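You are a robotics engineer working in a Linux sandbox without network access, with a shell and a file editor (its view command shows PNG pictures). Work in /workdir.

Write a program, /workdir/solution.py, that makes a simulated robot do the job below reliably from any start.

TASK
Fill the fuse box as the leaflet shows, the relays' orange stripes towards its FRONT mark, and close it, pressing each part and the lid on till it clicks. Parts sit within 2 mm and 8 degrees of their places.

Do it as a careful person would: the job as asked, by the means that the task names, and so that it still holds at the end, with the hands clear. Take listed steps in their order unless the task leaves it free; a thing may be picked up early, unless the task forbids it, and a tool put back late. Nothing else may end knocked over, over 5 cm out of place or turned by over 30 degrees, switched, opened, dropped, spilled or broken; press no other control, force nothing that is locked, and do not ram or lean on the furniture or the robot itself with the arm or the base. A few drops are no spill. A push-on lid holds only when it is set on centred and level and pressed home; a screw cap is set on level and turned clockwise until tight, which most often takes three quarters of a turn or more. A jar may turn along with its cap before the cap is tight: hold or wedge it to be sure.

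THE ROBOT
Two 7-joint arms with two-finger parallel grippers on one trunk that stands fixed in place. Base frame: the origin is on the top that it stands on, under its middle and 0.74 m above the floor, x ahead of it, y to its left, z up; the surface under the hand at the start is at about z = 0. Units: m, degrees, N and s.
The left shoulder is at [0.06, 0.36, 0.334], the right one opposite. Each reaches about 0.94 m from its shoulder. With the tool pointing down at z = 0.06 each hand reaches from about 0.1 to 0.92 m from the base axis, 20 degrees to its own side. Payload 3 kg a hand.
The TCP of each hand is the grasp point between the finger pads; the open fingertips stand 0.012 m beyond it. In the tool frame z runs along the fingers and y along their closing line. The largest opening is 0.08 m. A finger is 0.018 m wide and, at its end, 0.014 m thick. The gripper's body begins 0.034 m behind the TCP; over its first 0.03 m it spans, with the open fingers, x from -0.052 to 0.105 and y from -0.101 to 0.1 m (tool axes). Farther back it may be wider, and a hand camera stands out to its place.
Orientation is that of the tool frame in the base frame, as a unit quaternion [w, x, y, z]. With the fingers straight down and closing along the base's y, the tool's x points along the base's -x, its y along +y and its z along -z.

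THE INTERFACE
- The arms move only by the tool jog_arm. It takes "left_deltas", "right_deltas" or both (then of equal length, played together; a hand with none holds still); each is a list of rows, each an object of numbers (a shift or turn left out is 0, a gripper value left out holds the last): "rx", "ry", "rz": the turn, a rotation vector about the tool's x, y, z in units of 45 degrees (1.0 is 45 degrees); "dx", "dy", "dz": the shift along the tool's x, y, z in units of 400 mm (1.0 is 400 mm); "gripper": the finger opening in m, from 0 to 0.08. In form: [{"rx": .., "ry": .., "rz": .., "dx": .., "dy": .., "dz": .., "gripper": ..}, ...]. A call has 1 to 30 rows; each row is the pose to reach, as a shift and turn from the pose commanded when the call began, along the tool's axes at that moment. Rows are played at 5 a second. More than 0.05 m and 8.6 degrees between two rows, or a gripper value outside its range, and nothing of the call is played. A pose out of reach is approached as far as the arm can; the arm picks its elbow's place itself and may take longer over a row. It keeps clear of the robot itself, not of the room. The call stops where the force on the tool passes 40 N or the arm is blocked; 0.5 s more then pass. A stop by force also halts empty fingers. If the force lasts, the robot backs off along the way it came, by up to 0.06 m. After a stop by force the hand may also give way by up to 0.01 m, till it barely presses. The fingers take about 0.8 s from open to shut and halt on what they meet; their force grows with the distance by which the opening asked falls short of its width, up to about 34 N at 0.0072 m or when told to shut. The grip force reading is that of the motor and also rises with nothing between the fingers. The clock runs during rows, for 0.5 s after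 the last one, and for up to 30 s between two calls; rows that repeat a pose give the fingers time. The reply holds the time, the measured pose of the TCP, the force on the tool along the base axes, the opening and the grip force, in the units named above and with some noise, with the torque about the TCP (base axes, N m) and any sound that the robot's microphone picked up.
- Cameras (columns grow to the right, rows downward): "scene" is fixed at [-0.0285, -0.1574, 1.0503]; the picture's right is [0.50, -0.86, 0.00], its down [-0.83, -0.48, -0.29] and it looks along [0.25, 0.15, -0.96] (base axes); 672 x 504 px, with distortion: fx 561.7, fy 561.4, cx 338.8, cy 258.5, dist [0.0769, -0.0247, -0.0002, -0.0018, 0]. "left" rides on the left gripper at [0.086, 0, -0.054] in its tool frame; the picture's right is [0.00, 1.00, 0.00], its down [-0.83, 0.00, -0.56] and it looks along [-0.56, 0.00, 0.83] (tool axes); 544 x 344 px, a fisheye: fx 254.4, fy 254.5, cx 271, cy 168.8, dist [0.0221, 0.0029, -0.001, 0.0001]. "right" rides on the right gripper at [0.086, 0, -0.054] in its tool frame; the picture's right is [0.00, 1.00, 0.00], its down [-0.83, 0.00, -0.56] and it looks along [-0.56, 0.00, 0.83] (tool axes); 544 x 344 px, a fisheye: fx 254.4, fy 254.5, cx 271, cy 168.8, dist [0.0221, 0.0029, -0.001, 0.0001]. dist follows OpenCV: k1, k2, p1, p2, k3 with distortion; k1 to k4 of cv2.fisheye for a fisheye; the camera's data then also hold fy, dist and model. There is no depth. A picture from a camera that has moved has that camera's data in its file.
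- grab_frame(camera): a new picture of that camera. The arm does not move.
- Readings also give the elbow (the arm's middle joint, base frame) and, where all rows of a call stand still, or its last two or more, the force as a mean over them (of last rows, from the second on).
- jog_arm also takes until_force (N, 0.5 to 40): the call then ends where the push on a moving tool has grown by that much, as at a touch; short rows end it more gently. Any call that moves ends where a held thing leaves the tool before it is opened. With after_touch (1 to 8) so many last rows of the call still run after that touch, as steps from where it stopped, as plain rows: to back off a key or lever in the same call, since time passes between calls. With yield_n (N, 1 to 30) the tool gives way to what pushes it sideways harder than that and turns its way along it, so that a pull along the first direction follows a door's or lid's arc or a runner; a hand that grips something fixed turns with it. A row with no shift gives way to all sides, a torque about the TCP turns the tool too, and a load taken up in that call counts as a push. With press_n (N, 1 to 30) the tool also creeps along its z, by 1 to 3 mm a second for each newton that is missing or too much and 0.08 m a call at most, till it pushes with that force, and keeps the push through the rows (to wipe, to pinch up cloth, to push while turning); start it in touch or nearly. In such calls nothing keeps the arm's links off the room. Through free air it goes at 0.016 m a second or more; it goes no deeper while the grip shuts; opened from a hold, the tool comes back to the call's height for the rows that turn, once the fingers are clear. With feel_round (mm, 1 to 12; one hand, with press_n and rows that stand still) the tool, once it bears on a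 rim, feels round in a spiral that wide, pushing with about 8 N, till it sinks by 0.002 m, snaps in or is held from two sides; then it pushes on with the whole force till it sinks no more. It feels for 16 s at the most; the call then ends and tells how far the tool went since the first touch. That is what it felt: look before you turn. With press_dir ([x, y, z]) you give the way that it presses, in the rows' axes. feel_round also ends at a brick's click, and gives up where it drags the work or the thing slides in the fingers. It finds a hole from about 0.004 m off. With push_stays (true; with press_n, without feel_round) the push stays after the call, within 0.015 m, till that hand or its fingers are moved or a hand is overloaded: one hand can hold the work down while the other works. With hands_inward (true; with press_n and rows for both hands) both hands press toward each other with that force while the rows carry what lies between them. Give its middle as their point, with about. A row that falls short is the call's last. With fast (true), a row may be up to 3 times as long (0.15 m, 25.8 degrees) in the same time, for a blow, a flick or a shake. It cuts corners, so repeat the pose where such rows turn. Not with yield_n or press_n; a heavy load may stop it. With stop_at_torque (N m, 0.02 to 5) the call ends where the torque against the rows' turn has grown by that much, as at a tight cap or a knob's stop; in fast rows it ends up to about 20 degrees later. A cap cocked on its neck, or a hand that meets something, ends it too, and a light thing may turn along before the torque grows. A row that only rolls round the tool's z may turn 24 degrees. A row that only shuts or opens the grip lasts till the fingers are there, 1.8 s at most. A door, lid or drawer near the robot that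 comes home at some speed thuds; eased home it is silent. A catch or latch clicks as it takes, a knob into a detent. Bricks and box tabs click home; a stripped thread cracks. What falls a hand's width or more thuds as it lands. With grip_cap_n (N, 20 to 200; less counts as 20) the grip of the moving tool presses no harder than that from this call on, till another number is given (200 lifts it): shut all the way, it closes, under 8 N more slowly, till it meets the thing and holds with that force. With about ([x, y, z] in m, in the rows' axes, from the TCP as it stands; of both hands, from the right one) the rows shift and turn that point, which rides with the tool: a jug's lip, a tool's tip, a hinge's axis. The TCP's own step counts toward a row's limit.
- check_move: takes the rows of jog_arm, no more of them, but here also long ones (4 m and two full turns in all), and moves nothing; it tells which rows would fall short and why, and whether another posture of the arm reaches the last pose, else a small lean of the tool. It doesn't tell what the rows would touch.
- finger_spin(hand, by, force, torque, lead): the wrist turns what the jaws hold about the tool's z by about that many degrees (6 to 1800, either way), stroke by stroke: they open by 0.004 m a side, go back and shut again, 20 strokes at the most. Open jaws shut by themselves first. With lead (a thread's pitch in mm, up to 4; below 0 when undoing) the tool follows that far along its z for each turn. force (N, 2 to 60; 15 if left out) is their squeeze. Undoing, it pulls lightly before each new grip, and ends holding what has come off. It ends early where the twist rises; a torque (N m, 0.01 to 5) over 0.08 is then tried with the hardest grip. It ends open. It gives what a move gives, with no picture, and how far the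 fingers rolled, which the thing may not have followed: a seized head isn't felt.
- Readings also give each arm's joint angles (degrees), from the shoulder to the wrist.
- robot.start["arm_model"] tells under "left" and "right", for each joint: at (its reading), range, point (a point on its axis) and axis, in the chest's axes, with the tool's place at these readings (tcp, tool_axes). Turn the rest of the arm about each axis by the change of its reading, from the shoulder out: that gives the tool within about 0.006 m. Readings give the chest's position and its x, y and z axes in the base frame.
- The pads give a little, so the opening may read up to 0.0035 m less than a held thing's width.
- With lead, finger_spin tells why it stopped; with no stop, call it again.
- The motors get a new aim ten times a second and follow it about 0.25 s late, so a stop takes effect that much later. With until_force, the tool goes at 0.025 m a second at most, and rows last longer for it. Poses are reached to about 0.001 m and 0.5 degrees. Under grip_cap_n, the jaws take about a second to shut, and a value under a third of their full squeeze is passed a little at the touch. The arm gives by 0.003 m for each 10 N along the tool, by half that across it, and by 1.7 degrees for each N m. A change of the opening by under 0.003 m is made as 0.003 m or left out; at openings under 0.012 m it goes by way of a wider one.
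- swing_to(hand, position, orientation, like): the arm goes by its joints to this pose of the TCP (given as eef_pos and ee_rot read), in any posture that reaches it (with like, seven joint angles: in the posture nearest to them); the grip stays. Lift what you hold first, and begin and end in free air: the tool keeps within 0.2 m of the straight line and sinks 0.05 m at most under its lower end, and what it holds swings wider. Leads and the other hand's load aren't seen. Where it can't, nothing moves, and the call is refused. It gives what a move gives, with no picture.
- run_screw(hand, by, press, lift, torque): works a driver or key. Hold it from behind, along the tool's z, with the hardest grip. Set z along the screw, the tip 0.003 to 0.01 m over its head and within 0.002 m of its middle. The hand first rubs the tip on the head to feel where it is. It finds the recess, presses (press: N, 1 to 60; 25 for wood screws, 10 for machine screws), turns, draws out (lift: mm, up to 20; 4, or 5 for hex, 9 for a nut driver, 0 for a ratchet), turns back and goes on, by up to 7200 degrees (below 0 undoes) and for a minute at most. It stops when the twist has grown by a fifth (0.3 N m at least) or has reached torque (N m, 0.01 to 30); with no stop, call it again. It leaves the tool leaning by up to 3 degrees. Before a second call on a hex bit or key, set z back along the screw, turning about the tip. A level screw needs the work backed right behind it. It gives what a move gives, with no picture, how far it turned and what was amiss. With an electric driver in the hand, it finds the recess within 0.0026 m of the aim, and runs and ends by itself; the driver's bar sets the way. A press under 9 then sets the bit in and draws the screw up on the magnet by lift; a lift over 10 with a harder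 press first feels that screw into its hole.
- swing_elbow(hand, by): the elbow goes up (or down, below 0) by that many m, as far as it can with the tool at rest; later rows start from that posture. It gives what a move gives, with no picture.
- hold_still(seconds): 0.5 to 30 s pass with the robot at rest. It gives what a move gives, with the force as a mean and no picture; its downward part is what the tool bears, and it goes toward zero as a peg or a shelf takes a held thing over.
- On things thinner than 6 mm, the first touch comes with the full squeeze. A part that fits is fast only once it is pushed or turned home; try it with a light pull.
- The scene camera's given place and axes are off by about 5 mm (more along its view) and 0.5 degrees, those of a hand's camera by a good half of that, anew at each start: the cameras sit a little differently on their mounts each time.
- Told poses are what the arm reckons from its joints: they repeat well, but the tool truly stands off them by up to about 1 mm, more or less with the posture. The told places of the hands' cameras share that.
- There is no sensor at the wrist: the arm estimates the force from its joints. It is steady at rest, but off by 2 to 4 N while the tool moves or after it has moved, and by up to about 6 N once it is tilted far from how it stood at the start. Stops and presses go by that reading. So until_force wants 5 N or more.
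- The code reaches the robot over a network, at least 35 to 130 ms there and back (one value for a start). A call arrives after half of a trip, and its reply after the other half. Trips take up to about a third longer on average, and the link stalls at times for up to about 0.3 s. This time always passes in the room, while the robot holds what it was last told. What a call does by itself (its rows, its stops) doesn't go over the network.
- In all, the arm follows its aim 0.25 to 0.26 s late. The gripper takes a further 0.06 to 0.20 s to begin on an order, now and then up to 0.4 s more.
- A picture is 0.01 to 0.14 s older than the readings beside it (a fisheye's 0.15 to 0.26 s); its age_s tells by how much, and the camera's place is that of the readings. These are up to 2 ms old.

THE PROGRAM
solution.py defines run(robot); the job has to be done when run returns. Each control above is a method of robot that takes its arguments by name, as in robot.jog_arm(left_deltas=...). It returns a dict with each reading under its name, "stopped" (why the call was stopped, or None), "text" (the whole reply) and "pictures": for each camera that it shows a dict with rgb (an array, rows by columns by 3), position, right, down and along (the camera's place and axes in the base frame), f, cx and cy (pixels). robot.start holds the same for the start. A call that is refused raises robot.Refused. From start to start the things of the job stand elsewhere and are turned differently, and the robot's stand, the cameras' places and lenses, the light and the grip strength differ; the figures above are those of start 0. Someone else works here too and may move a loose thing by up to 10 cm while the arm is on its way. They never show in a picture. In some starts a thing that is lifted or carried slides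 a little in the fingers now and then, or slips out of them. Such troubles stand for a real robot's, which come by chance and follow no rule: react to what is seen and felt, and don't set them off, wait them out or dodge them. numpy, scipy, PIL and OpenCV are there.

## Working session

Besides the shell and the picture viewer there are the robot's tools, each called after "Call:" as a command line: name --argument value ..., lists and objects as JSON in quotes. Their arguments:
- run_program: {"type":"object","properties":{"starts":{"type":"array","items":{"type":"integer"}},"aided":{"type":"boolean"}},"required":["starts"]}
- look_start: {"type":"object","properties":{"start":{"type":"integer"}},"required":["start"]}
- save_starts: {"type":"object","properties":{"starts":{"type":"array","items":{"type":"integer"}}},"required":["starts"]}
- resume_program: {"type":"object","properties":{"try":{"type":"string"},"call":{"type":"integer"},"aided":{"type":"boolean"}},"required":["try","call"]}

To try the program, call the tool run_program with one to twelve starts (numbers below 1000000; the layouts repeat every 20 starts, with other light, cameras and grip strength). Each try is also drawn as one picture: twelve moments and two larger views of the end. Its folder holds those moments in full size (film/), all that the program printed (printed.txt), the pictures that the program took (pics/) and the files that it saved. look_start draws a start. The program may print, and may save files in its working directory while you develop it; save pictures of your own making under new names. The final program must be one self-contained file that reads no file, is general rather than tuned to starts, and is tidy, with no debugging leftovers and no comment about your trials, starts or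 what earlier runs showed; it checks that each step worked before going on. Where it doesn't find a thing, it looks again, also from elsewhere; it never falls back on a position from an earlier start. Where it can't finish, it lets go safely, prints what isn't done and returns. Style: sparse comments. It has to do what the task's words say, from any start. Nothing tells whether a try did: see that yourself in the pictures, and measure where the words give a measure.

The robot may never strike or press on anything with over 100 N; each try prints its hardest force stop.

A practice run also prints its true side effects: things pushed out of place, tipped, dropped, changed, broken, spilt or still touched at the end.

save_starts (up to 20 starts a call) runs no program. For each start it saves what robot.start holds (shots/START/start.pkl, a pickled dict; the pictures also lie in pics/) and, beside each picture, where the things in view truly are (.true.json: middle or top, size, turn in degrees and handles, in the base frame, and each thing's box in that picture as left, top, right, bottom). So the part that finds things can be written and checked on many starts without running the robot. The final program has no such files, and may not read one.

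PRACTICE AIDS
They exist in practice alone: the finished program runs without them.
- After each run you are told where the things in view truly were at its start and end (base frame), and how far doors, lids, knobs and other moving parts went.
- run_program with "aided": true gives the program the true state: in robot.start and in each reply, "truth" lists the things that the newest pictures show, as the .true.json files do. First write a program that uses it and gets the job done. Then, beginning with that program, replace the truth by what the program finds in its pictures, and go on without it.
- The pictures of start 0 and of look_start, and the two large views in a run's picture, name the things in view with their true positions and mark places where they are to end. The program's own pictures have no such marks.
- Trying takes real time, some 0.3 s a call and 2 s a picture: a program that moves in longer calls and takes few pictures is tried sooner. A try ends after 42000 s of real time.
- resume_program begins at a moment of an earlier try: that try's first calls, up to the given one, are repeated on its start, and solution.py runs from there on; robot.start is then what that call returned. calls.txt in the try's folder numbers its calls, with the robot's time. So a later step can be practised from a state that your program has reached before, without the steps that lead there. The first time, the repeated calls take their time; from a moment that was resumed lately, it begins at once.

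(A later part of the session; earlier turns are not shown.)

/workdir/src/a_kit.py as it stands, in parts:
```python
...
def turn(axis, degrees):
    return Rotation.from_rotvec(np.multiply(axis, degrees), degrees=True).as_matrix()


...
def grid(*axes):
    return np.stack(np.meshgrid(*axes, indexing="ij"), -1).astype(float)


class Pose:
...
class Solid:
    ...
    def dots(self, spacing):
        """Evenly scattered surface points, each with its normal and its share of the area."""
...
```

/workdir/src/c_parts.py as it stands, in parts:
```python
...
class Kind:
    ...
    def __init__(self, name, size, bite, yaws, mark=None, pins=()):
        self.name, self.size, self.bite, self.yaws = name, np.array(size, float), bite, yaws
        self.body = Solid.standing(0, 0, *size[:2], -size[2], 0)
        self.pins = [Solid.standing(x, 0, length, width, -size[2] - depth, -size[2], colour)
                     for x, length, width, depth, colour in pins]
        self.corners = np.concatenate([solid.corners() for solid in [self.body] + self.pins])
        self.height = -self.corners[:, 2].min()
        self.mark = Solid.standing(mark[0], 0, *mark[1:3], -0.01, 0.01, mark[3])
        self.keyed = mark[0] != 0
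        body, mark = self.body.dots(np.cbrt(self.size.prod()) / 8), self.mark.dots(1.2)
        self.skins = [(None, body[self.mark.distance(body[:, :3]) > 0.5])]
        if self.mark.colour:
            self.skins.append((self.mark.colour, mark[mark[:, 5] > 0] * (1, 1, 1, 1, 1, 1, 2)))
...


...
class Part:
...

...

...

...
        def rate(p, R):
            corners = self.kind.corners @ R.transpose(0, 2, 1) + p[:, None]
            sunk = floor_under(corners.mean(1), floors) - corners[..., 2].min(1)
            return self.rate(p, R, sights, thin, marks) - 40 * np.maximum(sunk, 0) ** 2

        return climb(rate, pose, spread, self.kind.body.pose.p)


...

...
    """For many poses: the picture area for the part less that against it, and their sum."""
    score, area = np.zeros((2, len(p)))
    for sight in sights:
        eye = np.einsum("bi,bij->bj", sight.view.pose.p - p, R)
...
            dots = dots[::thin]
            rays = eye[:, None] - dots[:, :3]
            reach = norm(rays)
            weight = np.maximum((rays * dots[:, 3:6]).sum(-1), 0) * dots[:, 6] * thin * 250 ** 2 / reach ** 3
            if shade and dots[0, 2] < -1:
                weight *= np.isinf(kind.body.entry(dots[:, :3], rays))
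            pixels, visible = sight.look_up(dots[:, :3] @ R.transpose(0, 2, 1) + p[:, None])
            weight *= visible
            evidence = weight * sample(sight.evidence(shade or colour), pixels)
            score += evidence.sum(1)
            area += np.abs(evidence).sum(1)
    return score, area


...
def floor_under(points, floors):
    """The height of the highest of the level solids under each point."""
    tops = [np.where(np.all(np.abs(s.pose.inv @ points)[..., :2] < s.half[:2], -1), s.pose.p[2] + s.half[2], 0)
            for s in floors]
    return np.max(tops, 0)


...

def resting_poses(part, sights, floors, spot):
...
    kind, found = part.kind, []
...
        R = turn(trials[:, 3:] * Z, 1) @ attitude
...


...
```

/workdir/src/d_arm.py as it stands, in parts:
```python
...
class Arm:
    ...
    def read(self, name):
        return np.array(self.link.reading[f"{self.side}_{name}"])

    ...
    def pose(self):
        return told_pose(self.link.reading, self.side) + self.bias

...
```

View /workdir/v.png

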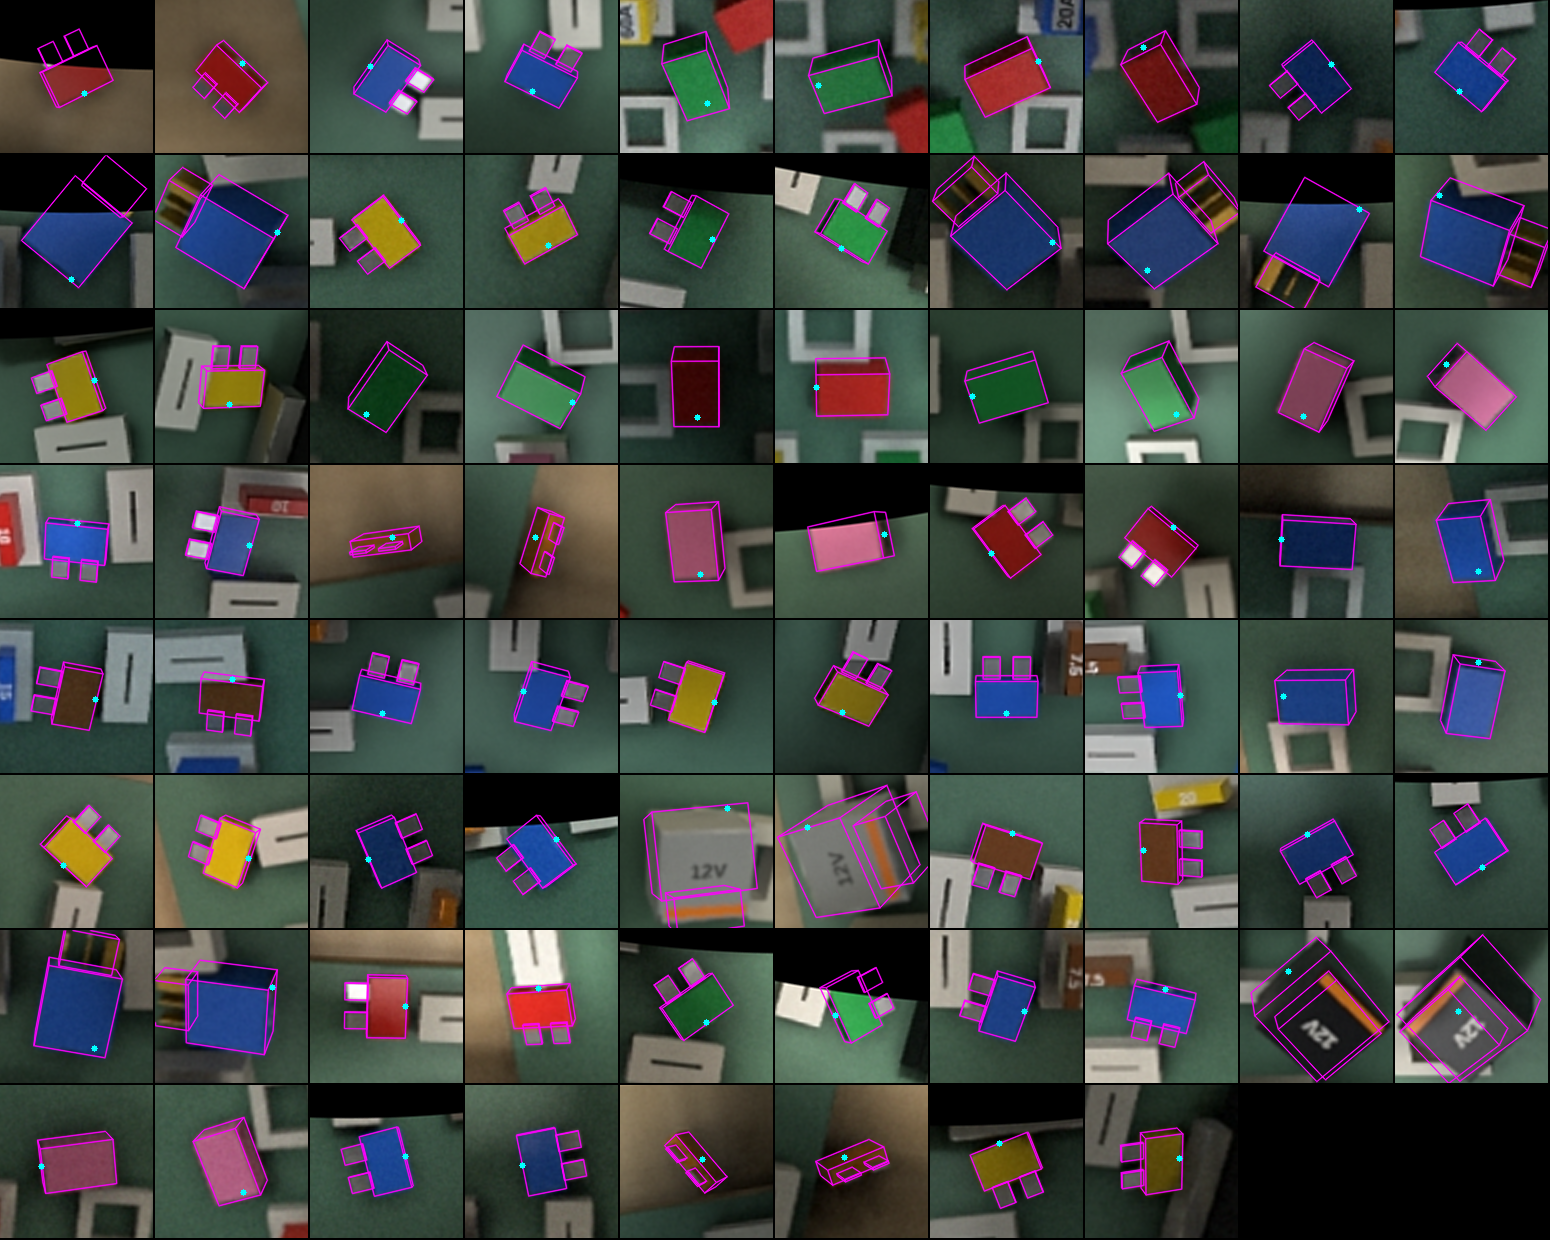

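```bash
cd /workdir && python - <<'E'
s=open('src/c_parts.py').read()
old=s[s.index("def resting_poses("):]
new='''def resting_poses(part, sights, floors, spot):
    """Scored poses of the part at rest near a spot, the best first: the shape decides, then the marks."""
    kind, found = part.kind, []
    offsets = np.arange(-2, 3) * kind.size.max() / 7
    trials = grid(offsets, offsets, [0, 5], np.arange(0, 180, 15)).reshape(-1, 4)
    for attitude in (np.eye(3), turn(X, 180), turn(X, 90), turn(Y, 90)):
        R = turn(trials[:, 3:] * Z, 1) @ attitude
        p = (spot + trials[:, :3] - R @ kind.body.pose.p) * (1, 1, 0)
        p[:, 2] = floor_under(p + R @ kind.body.pose.p, floors) + trials[:, 2] - (kind.corners @ attitude[2]).min()
        best = part.rate(p, R, sights, 6, marks=False).argmax()
        found.append(part.fit(Pose(p[best], R[best]), sights, floors, (2, 2, 1.5, 3, 3, 7), 3, marks=False))
    return lookalikes(part, max(found, key=lambda f: f[0])[1], sights, floors)


def lookalikes(part, pose, sights, floors):
    """Scored poses that fill about the same space as this one, the best first."""
    kind, centre, found = part.kind, part.kind.body.pose, []
    for R in Rotation.create_group("O").as_matrix().round():
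        twin = not kind.keyed and R[:, 0] @ (4, 2, 1) < 0
        if not twin and np.abs(np.abs(R) @ kind.size - kind.size).max() < 3.5:
            found.append(pose @ centre @ Pose(R=R) @ centre.inv)
    scores = part.rate(np.array([f.p for f in found]), np.array([f.R for f in found]), sights)
    found = [part.fit(found[i], sights, floors, (1, 1, 1, 2, 2, 2), 2) for i in np.argsort(-scores)[:4]]
    return sorted(found, key=lambda f: -f[0])
'''
s=s.replace(old,new)
s=s.replace('''ATTITUDES = [turn(axis, angle) for axis, angle in ((X, 0), (X, 180), (X, 90), (X, -90), (Y, 90), (Y, -90))]


''','')
s=s.replace('''    def rate(self, p, R, sights, thin=1):
        return agreement(self.kind, self.colour, p, R, sights, thin)[0]''','''    def rate(self, p, R, sights, thin=1, marks=True):
        return agreement(self.kind, self.colour, p, R, sights, thin, marks)[0]''')
s=s.replace("def fit(self, pose, sights, floors, spread, thin=1):","def fit(self, pose, sights, floors, spread, thin=1, marks=True):")
s=s.replace("self.rate(p, R, sights, thin) - 40","self.rate(p, R, sights, thin, marks) - 40")
s=s.replace("def agreement(kind, colour, p, R, sights, thin=1):","def agreement(kind, colour, p, R, sights, thin=1, marks=True):")
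s=s.replace("for shade, dots in kind.skins:","for shade, dots in kind.skins[:None if marks else 1]:")
s=s.replace('''        self.skins += [(pin.colour, pin.dots(pin.half[0] / 2)) for pin in self.pins]''','''        self.skins += [(pin.colour, pin.dots(pin.half[0] / 3)) for pin in self.pins]''')
open('src/c_parts.py','w').write(s)
E
cp dev/layouts.pkl dev/layouts_all.pkl; time FULL=1 python dev/ptest.py 013_start100 013_start103 013_start109 014_start115 014_start117 | sed 's/  */ /g'
```

```text
100 green cartridge fuse q 0.87 [ 158.3 -202.4 17.8] z [-0.31 0.95 -0.04] x [ 0.04 -0.03 -1. ] 3558/0 3360/91 3280/179 3079/172 []
100 red cartridge fuse q 0.84 [ 140.1 -224.1 17.6] z [-0.89 -0.45 -0.04] x [ 0.02 0.04 -1. ] 3473/0 3204/87 3185/179 3009/177 []
100 blue blade fuse q 0.87 [ 71.5 -236.4 14.7] z [ 0.69 -0.73 0. ] x [0.73 0.69 0.01] 2857/0 1945/174 [27]
103 blue micro relay q 0.89 [ 20.2 195.7 18.6] z [ 0.74 0.67 -0.02] x [ 0.67 -0.74 -0.01] 5798/0 5742/179 5151/179 5149/179 [4310]
103 blue micro relay q 0.87 [125.3 198.2 18.5] z [ 0.88 -0.47 0.02] x [-0.47 -0.88 0.03] 4310/0 4155/173 3863/179 3778/95 []
103 yellow blade fuse q 0.83 [ -31.7 -134.9 14.2] z [ 0.98 0.18 -0.02] x [-0.18 0.98 0.03] 1804/0 1315/179 [271]
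109 orange blade fuse q 0.44 [ 75.4 -284.3 8.6] z [-0. -0.04 -1. ] x [ 1. -0.06 0. ] 776/0 346/179 [241, 40]
115 grey cube relay q 0.87 [ 90.7 240.1 30.6] z [-0.03 0.03 1. ] x [-0.14 0.99 -0.03] 5119/0 3726/177 3687/126 3611/102 [2944, 33]
115 brown blade fuse q 0.65 [ -42.4 -170.7 13.9] z [-0.98 0.18 -0.03] x [0.18 0.98 0.01] 1363/0 647/176 [373, -74]
115 blue blade fuse q 0.89 [ 72. -222.1 13.9] z [0.87 0.5 0.02] x [-0.5 0.87 0.01] 2923/0 1903/173 []
117 black cube relay q 0.39 [ 57.4 220.4 30.7] z [-0.04 0.01 1. ] x [-0.65 -0.76 -0.02] 3535/0 3211/176 2754/176 2554/178 [474]
117 pink cartridge fuse q 0.89 [ 105.6 -175.4 17.2] z [ 0.2 -0.98 -0. ] x [-0.01 0. -1. ] 3887/0 3674/178 3581/89 3461/177 []
117 blue blade fuse q 0.90 [ 71.9 -219.6 14.3] z [-0.19 0.98 0.03] x [ 0.98 0.19 -0.01] 3095/0 1955/179 []
real	1m11.498s
user	2m0.066s
sys	0m0.532s
```

```bash
cd /workdir && cat build.sh && wc -l src/*.py dev/*.py && cat src/a_kit.py src/b_view.py
```

```text
#!/bin/bash
# build.sh [extra dev files...] : sources + extras + logging hook ; build.sh final : sources only
cd /workdir
if [ "$1" = final ]; then cat src/*.py > solution.py; else cat src/*.py "$@" dev/hook.py > solution.py; fi
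python -c "import ast;ast.parse(open('solution.py').read())"
  149 src/a_kit.py
  164 src/b_view.py
  311 src/c_parts.py
  179 src/d_arm.py
  131 src/e_job.py
   60 dev/ba.py
   46 dev/ba2.py
   42 dev/base.py
   16 dev/collect.py
   65 dev/edge.py
   45 dev/hook.py
   35 dev/kin.py
   49 dev/load.py
   44 dev/ptest.py
    9 dev/show.py
   31 dev/vis.py
 1376 total
"""Fill the fuse box as its leaflet shows and close it. Lengths are in mm."""
from functools import cache, cached_property
from itertools import product

import cv2
import numpy as np
from scipy.optimize import least_squares
from scipy.spatial.transform import Rotation


class Setback(Exception):
    """A step did not work and has to be tried again."""


# ---------------------------------------------------------------- geometry

X, Y, Z = np.eye(3)


def turn(axis, degrees):
    return Rotation.from_rotvec(np.multiply(axis, degrees), degrees=True).as_matrix()


def turn_of(matrix):
    return Rotation.from_matrix(matrix).as_rotvec(degrees=True)


def norm(v):
    return np.linalg.norm(v, axis=-1)


def grid(*axes):
    return np.stack(np.meshgrid(*axes, indexing="ij"), -1).astype(float)


class Pose:
    def __init__(self, p=(0, 0, 0), R=np.eye(3)):
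        self.p, self.R = np.array(p, float), R

    def __matmul__(self, other):
        if isinstance(other, Pose):
            return Pose(self @ other.p, self.R @ other.R)
        return np.asarray(other) @ self.R.T + self.p

    def __add__(self, shift):
        return Pose(self.p + shift, self.R)

    @property
    def inv(self):
        return Pose(-self.p @ self.R, self.R.T)

    def nudged(self, v):
        """Shifted and turned by six numbers in its own axes."""
        return self @ Pose(v[:3], turn(v[3:6], 1))

    def towards(self, other, share):
        spin = turn(turn_of(self.R.T @ other.R), share)
        return Pose(self.p + share * (other.p - self.p), self.R @ spin)

    def gap(self, other):
        return norm(other.p - self.p), norm(turn_of(self.R.T @ other.R))


class Solid:
    """A cuboid. Without a colour it may look like anything."""

    def __init__(self, pose, size, colour=None):
        self.pose, self.half, self.colour = pose, np.array(size, float) / 2, colour

    @classmethod
    def between(cls, low, high, colour=None):
        return cls(Pose(np.add(low, high) / 2), np.abs(np.subtract(high, low)), colour)

    @classmethod
    def standing(cls, x, y, length, width, foot, top, colour=None):
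        return cls(Pose((x, y, (foot + top) / 2)), (length, width, top - foot), colour)

    def placed(self, frame, colour=None):
        return Solid(frame @ self.pose, 2 * self.half, colour or self.colour)

    def corners(self):
        return self.pose @ (grid(*[(-1, 1)] * 3).reshape(-1, 3) * self.half)

    def skin(self, spacing):
        counts = np.ceil(2 * self.half / spacing).astype(int) + 1
        unit = grid(*[np.linspace(-1, 1, n) for n in counts]).reshape(-1, 3)
        return self.pose @ (unit[np.abs(unit).max(1) == 1] * self.half)

    def dots(self, spacing):
        """Evenly scattered surface points, each with its normal and its share of the area."""
        rows = []
        for normal in np.r_[np.eye(3), -np.eye(3)]:
            area = 4 * self.half[normal == 0].prod()
            count = np.arange(max(1, round(area / spacing ** 2))) + 0.5
            unit = np.tile(normal, (len(count), 1))
            unit[:, normal == 0] = 2 * np.c_[count / len(count), count * 0.618034 % 1] - 1
            rows += [np.r_[self.pose @ (u * self.half), normal, area / len(count)] for u in unit]
        return np.array(rows)

    def distance(self, points):
        out = np.abs(self.pose.inv @ points) - self.half
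        return norm(np.maximum(out, 0)) + np.minimum(out.max(-1), 0)

    def entry(self, origin, rays):
        """How far each ray runs before it enters; inf where it misses."""
        start, way = self.pose.inv @ origin, rays @ self.pose.R + 1e-12
        a, b = (-self.half - start) / way, (self.half - start) / way
        near, far = np.minimum(a, b).max(-1), np.maximum(a, b).min(-1)
        return np.where((near < far) & (near > 0), near, np.inf)


def first_hit(solids, origin, rays):
    return np.min([s.entry(origin, rays) for s in solids] + [np.full(rays.shape[:-1], np.inf)], 0)


def clearance(solids, points):
    low, high = points.min(0) - 20, points.max(0) + 20
    near = [s for s in solids
            if np.all(np.abs(s.pose.p - (low + high) / 2)
                      < (high - low) / 2 + np.abs(s.pose.R) @ s.half)]
    return min([s.distance(points).min() for s in near] + [20])


# ---------------------------------------------------------------- the kit
# Kit frame: origin on the table under the box's middle, FRONT towards -x.

BOARD_TOP, BOX_TOP = 12, 50
BOX_SIZE = (121, 216)
LABEL_ROWS = (
    (18.8, (86.1, 42.2, -2.0, -37.6, -66.0, -93.9), (11, 9.5, 14.5, 9, 14, 11)),
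    (-17.3, (86.5, 43.5, 0.6, -42.9, -86.0), (10, 10, 10, 10, 10)),
    (-57.3, (94.5, 67.5, 40.9, 13.7, -13.5, -40.2, -67.9, -94.5), (10, 10, 7.5, 10, 10, 10, 11, 10)),
)
LABELS = np.array([(x, y, BOX_TOP) for x, ys, _ in LABEL_ROWS for y in ys])
LABEL_REACH = np.concatenate([row[2] for row in LABEL_ROWS])

BOARD = Solid.standing(79, -6.5, 313, 537, 0, BOARD_TOP, "board")
BOX = [Solid.standing(0, 0, 129, 223, BOARD_TOP, 43.5, "black"),
       Solid.standing(0, 0, *BOX_SIZE, 43.5, BOX_TOP, "black")]
HOLDERS = ([Solid.standing(x, 235, 37, 37, BOARD_TOP, 24.5, "white") for x in (-28, 42, 112)]
           + [Solid.standing(x, 168, 29, 26.5, BOARD_TOP, 24.5, "white") for x in (-28, 42, 112)]
           + [Solid.standing(x, y, 22.5, 24.5, BOARD_TOP, 17, "white")
              for x, y in ((127, -160), (127, -205), (127, -250), (177, -182), (177, -228))]
           + [Solid.standing(x, y, 28, 14, BOARD_TOP, 20.3, "white")
              for x in (-28, 47) for y in (-152, -188, -224, -260)])
LEAFLET = Solid(Pose((240, 0, 0), turn(Y, 30.5)) @ Pose((10, 0, 155)), (20, 430, 320))
ROOM = [Solid.between((-500, -900, -200), (500, 900, 0), "wood"),
        Solid.between((430, -900, 0), (630, 900, 900)),
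        Solid.between((-500, -815, 0), (500, -615, 900)), LEAFLET]


# ---------------------------------------------------------------- hands and cameras

DOWN = np.diag([-1.0, 1.0, -1.0])
TIP = 12.9
CAMERA = Pose((86, 0, -54.6), turn(Y, -34.24) @ turn(Z, 90))
PALM = [Solid.between((-33, -101, -140), (33, 101, -34)),
        Solid.between((-53, -32, -140), (106, 32, -34))]


def fingers(opening):
    inner = opening / 2
    return [Solid.between((-width, side * (inner + near), low), (width, side * (inner + far), high))
            for side in (-1, 1)
            for width, near, far, low, high in ((9, 0, 14, -8, TIP), (10.5, 3, 24, -20, -8),
                                                (10.5, 12, 34, -34, -20))]


class View:
    """A fisheye picture with the pose of the hand that took it."""

    def __init__(self, picture, tool, mount, opening):
        self.rgb, self.opening = picture["rgb"], opening
        self.focal = np.array([picture["f"], picture["fy"]])
        self.middle = np.array([picture["cx"], picture["cy"]])
        self.warp = np.r_[picture["dist"][::-1], 1]
        self.size = np.array(self.rgb.shape[1::-1])
        self.grey = self.rgb.astype(np.float32).mean(-1)
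        self.set_pose(tool, mount)

    def set_pose(self, tool, mount):
        self.tool, self.pose = tool, tool @ mount
        self.hand = [s.placed(tool, "grey") for s in fingers(self.opening) + PALM[:1]]

    @cached_property
    def toned(self):
        return np.sqrt(self.rgb.astype(np.float32) + 6)

    @property
    def all_pixels(self):
        return grid(*map(np.arange, self.size)).transpose(1, 0, 2)

    @cached_property
    def all_rays(self):
        return self.rays(self.all_pixels).astype(np.float32)

    def project(self, points, pose=None):
        q = (pose or self.pose).inv @ points
        radius = norm(q[..., :2]) + 1e-9
        angle = np.arctan2(radius, q[..., 2])
        scale = angle * np.polyval(self.warp, angle ** 2) / radius
        return q[..., :2] * scale[..., None] * self.focal + self.middle

    def rays(self, pixels):
        flat = (pixels - self.middle) / self.focal
        angle = bent = norm(flat) + 1e-9
        for _ in range(5):
            angle = bent / np.polyval(self.warp, angle ** 2)
        return np.concatenate([flat * (np.sin(angle) / bent)[..., None],
                               np.cos(angle)[..., None]], -1) @ self.pose.R.T

    def covers(self, pixels):
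        inside = np.all((pixels > 3) & (pixels < self.size - 4), -1)
        return inside & (norm((pixels - self.middle) / self.focal) < 1.04)

    def sees(self, points, solids=()):
        rays = points - self.pose.p
        free = first_hit(self.hand + list(solids), self.pose.p, rays / norm(rays)[..., None])
        return self.covers(self.project(points)) & (free > norm(rays) - 1)


def sample(image, pixels, method=cv2.INTER_LINEAR):
    flat = pixels.reshape(len(pixels), -1, 2).astype(np.float32)
    values = cv2.remap(image, flat[..., 0], flat[..., 1], method)
    return values.reshape(pixels.shape[:-1] + image.shape[2:])


# ---------------------------------------------------------------- finding the box

def find_box(view):
    """Rough pose of the kit: a dark rectangle with the white labels on it."""
    step = 1.5
    plan = grid(np.arange(0, 620, step), np.arange(-400, 400, step), [BOX_TOP])[:, :, 0]
    seen = view.sees(plan)
    image = np.log(sample(view.grey, view.project(plan)) + 10)
    image = np.where(seen, image - np.median(image[seen]), 0).astype(np.float32)
    cells = grid(*[np.arange(-96, 97) * step] * 2)
    outside = (np.abs(cells) - np.divide(BOX_SIZE, 2)).max(-1)
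    text = np.any([np.all(np.abs(cells - label[:2]) < (3.5, reach - 1), -1)
                   for label, reach in zip(LABELS, LABEL_REACH)], 0)
    blank, around = (outside < 0) & ~text, (outside > 8) & (outside < 20)
    pattern = (text / text.sum() + 0.5 * around / around.sum()
               - 1.5 * blank / blank.sum()).astype(np.float32)

    def match(yaw):
        turned = cv2.warpAffine(pattern, cv2.getRotationMatrix2D((96, 96), yaw, 1), pattern.shape)
        score = cv2.filter2D(image, -1, turned, borderType=cv2.BORDER_CONSTANT)
        return score.max(), yaw, plan.reshape(-1, 3)[score.argmax()] * (1, 1, 0)

    rough = max(map(match, range(-180, 180, 5)), key=lambda m: m[0])[1]
    _, yaw, place = max(map(match, rough + np.arange(-3, 3.1, 0.5)), key=lambda m: m[0])
    return Pose(place, turn(Z, yaw))


def read_labels(view, kit, solids=()):
    """Indices and pixel centres of the socket labels that are in plain sight."""
    found = []
    for index, (centre, reach) in enumerate(zip(LABELS, LABEL_REACH)):
        patch = grid(np.linspace(-6.3, 6.3, 43), np.linspace(-reach - 0.6, reach + 0.6, 75), [0])[:, :, 0]
        if not view.sees(kit @ (centre + patch[::21, ::37]), solids).all():
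            continue
        for _ in range(5):
            grey = sample(view.grey, view.project(kit @ (centre + patch)))
            dark, bright = np.percentile(grey, (35, 98))
            ink = np.clip(grey - dark - 0.15 * (bright - dark), 0, None) + 1e-6
            peak = cv2.dilate(cv2.GaussianBlur(grey, (0, 0), 1).max(0)[None], np.ones((1, 17)))
            ink /= np.maximum(cv2.GaussianBlur(peak, (0, 0), 5) - dark, 10)
            centre = centre + np.tensordot(ink, patch, 2) / ink.sum()
        if bright > dark + 25 and np.percentile(grey[[0, -1]], 95) < dark + 0.35 * (bright - dark):
            found.append((index, view.project(kit @ centre)))
    return np.array([f[0] for f in found], int), np.reshape([f[1] for f in found], (-1, 2))


def fit_labels(view, kit, solids=(), leeway=(3, 3, 0.3, 0.05, 0.05, 1)):
    """The kit's pose as this one view has it, and how many labels agree."""
    start, move = kit, np.zeros(6)
    for _ in range(3):
        index, pixels = read_labels(view, kit, solids)

        def misses(v):
            off = view.project(start.nudged(v) @ LABELS[index]) - pixels
            return np.r_[off.ravel() / 0.2, v / leeway]

        move = least_squares(misses, move, loss="soft_l1").x
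        kit = start.nudged(move)
    return kit, int(np.sum(norm(view.project(kit @ LABELS[index]) - pixels) < 0.8))


def fit_mount(views, kit, mount):
    """Camera mount and kit pose from several views of the labels; the kit's height is known."""
    loose = (8, 8, 8, 2, 2, 1)
    readings = []
    for view in views:
        seen, count = fit_labels(view, kit, leeway=loose)
        if count >= 6:
            index, pixels = read_labels(view, seen)
            good = norm(view.project(seen @ LABELS[index]) - pixels) < 0.8
            readings.append((view, index[good], pixels[good]))
    if len(readings) < 3:
        raise Setback("too few views show the box's labels")

    def unpack(v):
        return kit.nudged([v[0], v[1], 0, 0, 0, v[2]]), mount.nudged(v[3:9])

    def misses(v):
        box, camera = unpack(v)
        out = [v[3:6] / 5, v[6:9] / 0.6]
        for (view, index, pixels), slop in zip(readings, v[9:].reshape(-1, 6)):
            off = view.project(box @ LABELS[index], view.tool.nudged(slop) @ camera) - pixels
            out += [off.ravel() / 0.15, slop[:3] / 0.3, slop[3:] / 0.05]
        return np.concatenate(out)

    return unpack(least_squares(misses, np.zeros(9 + 6 * len(readings))).x)
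```

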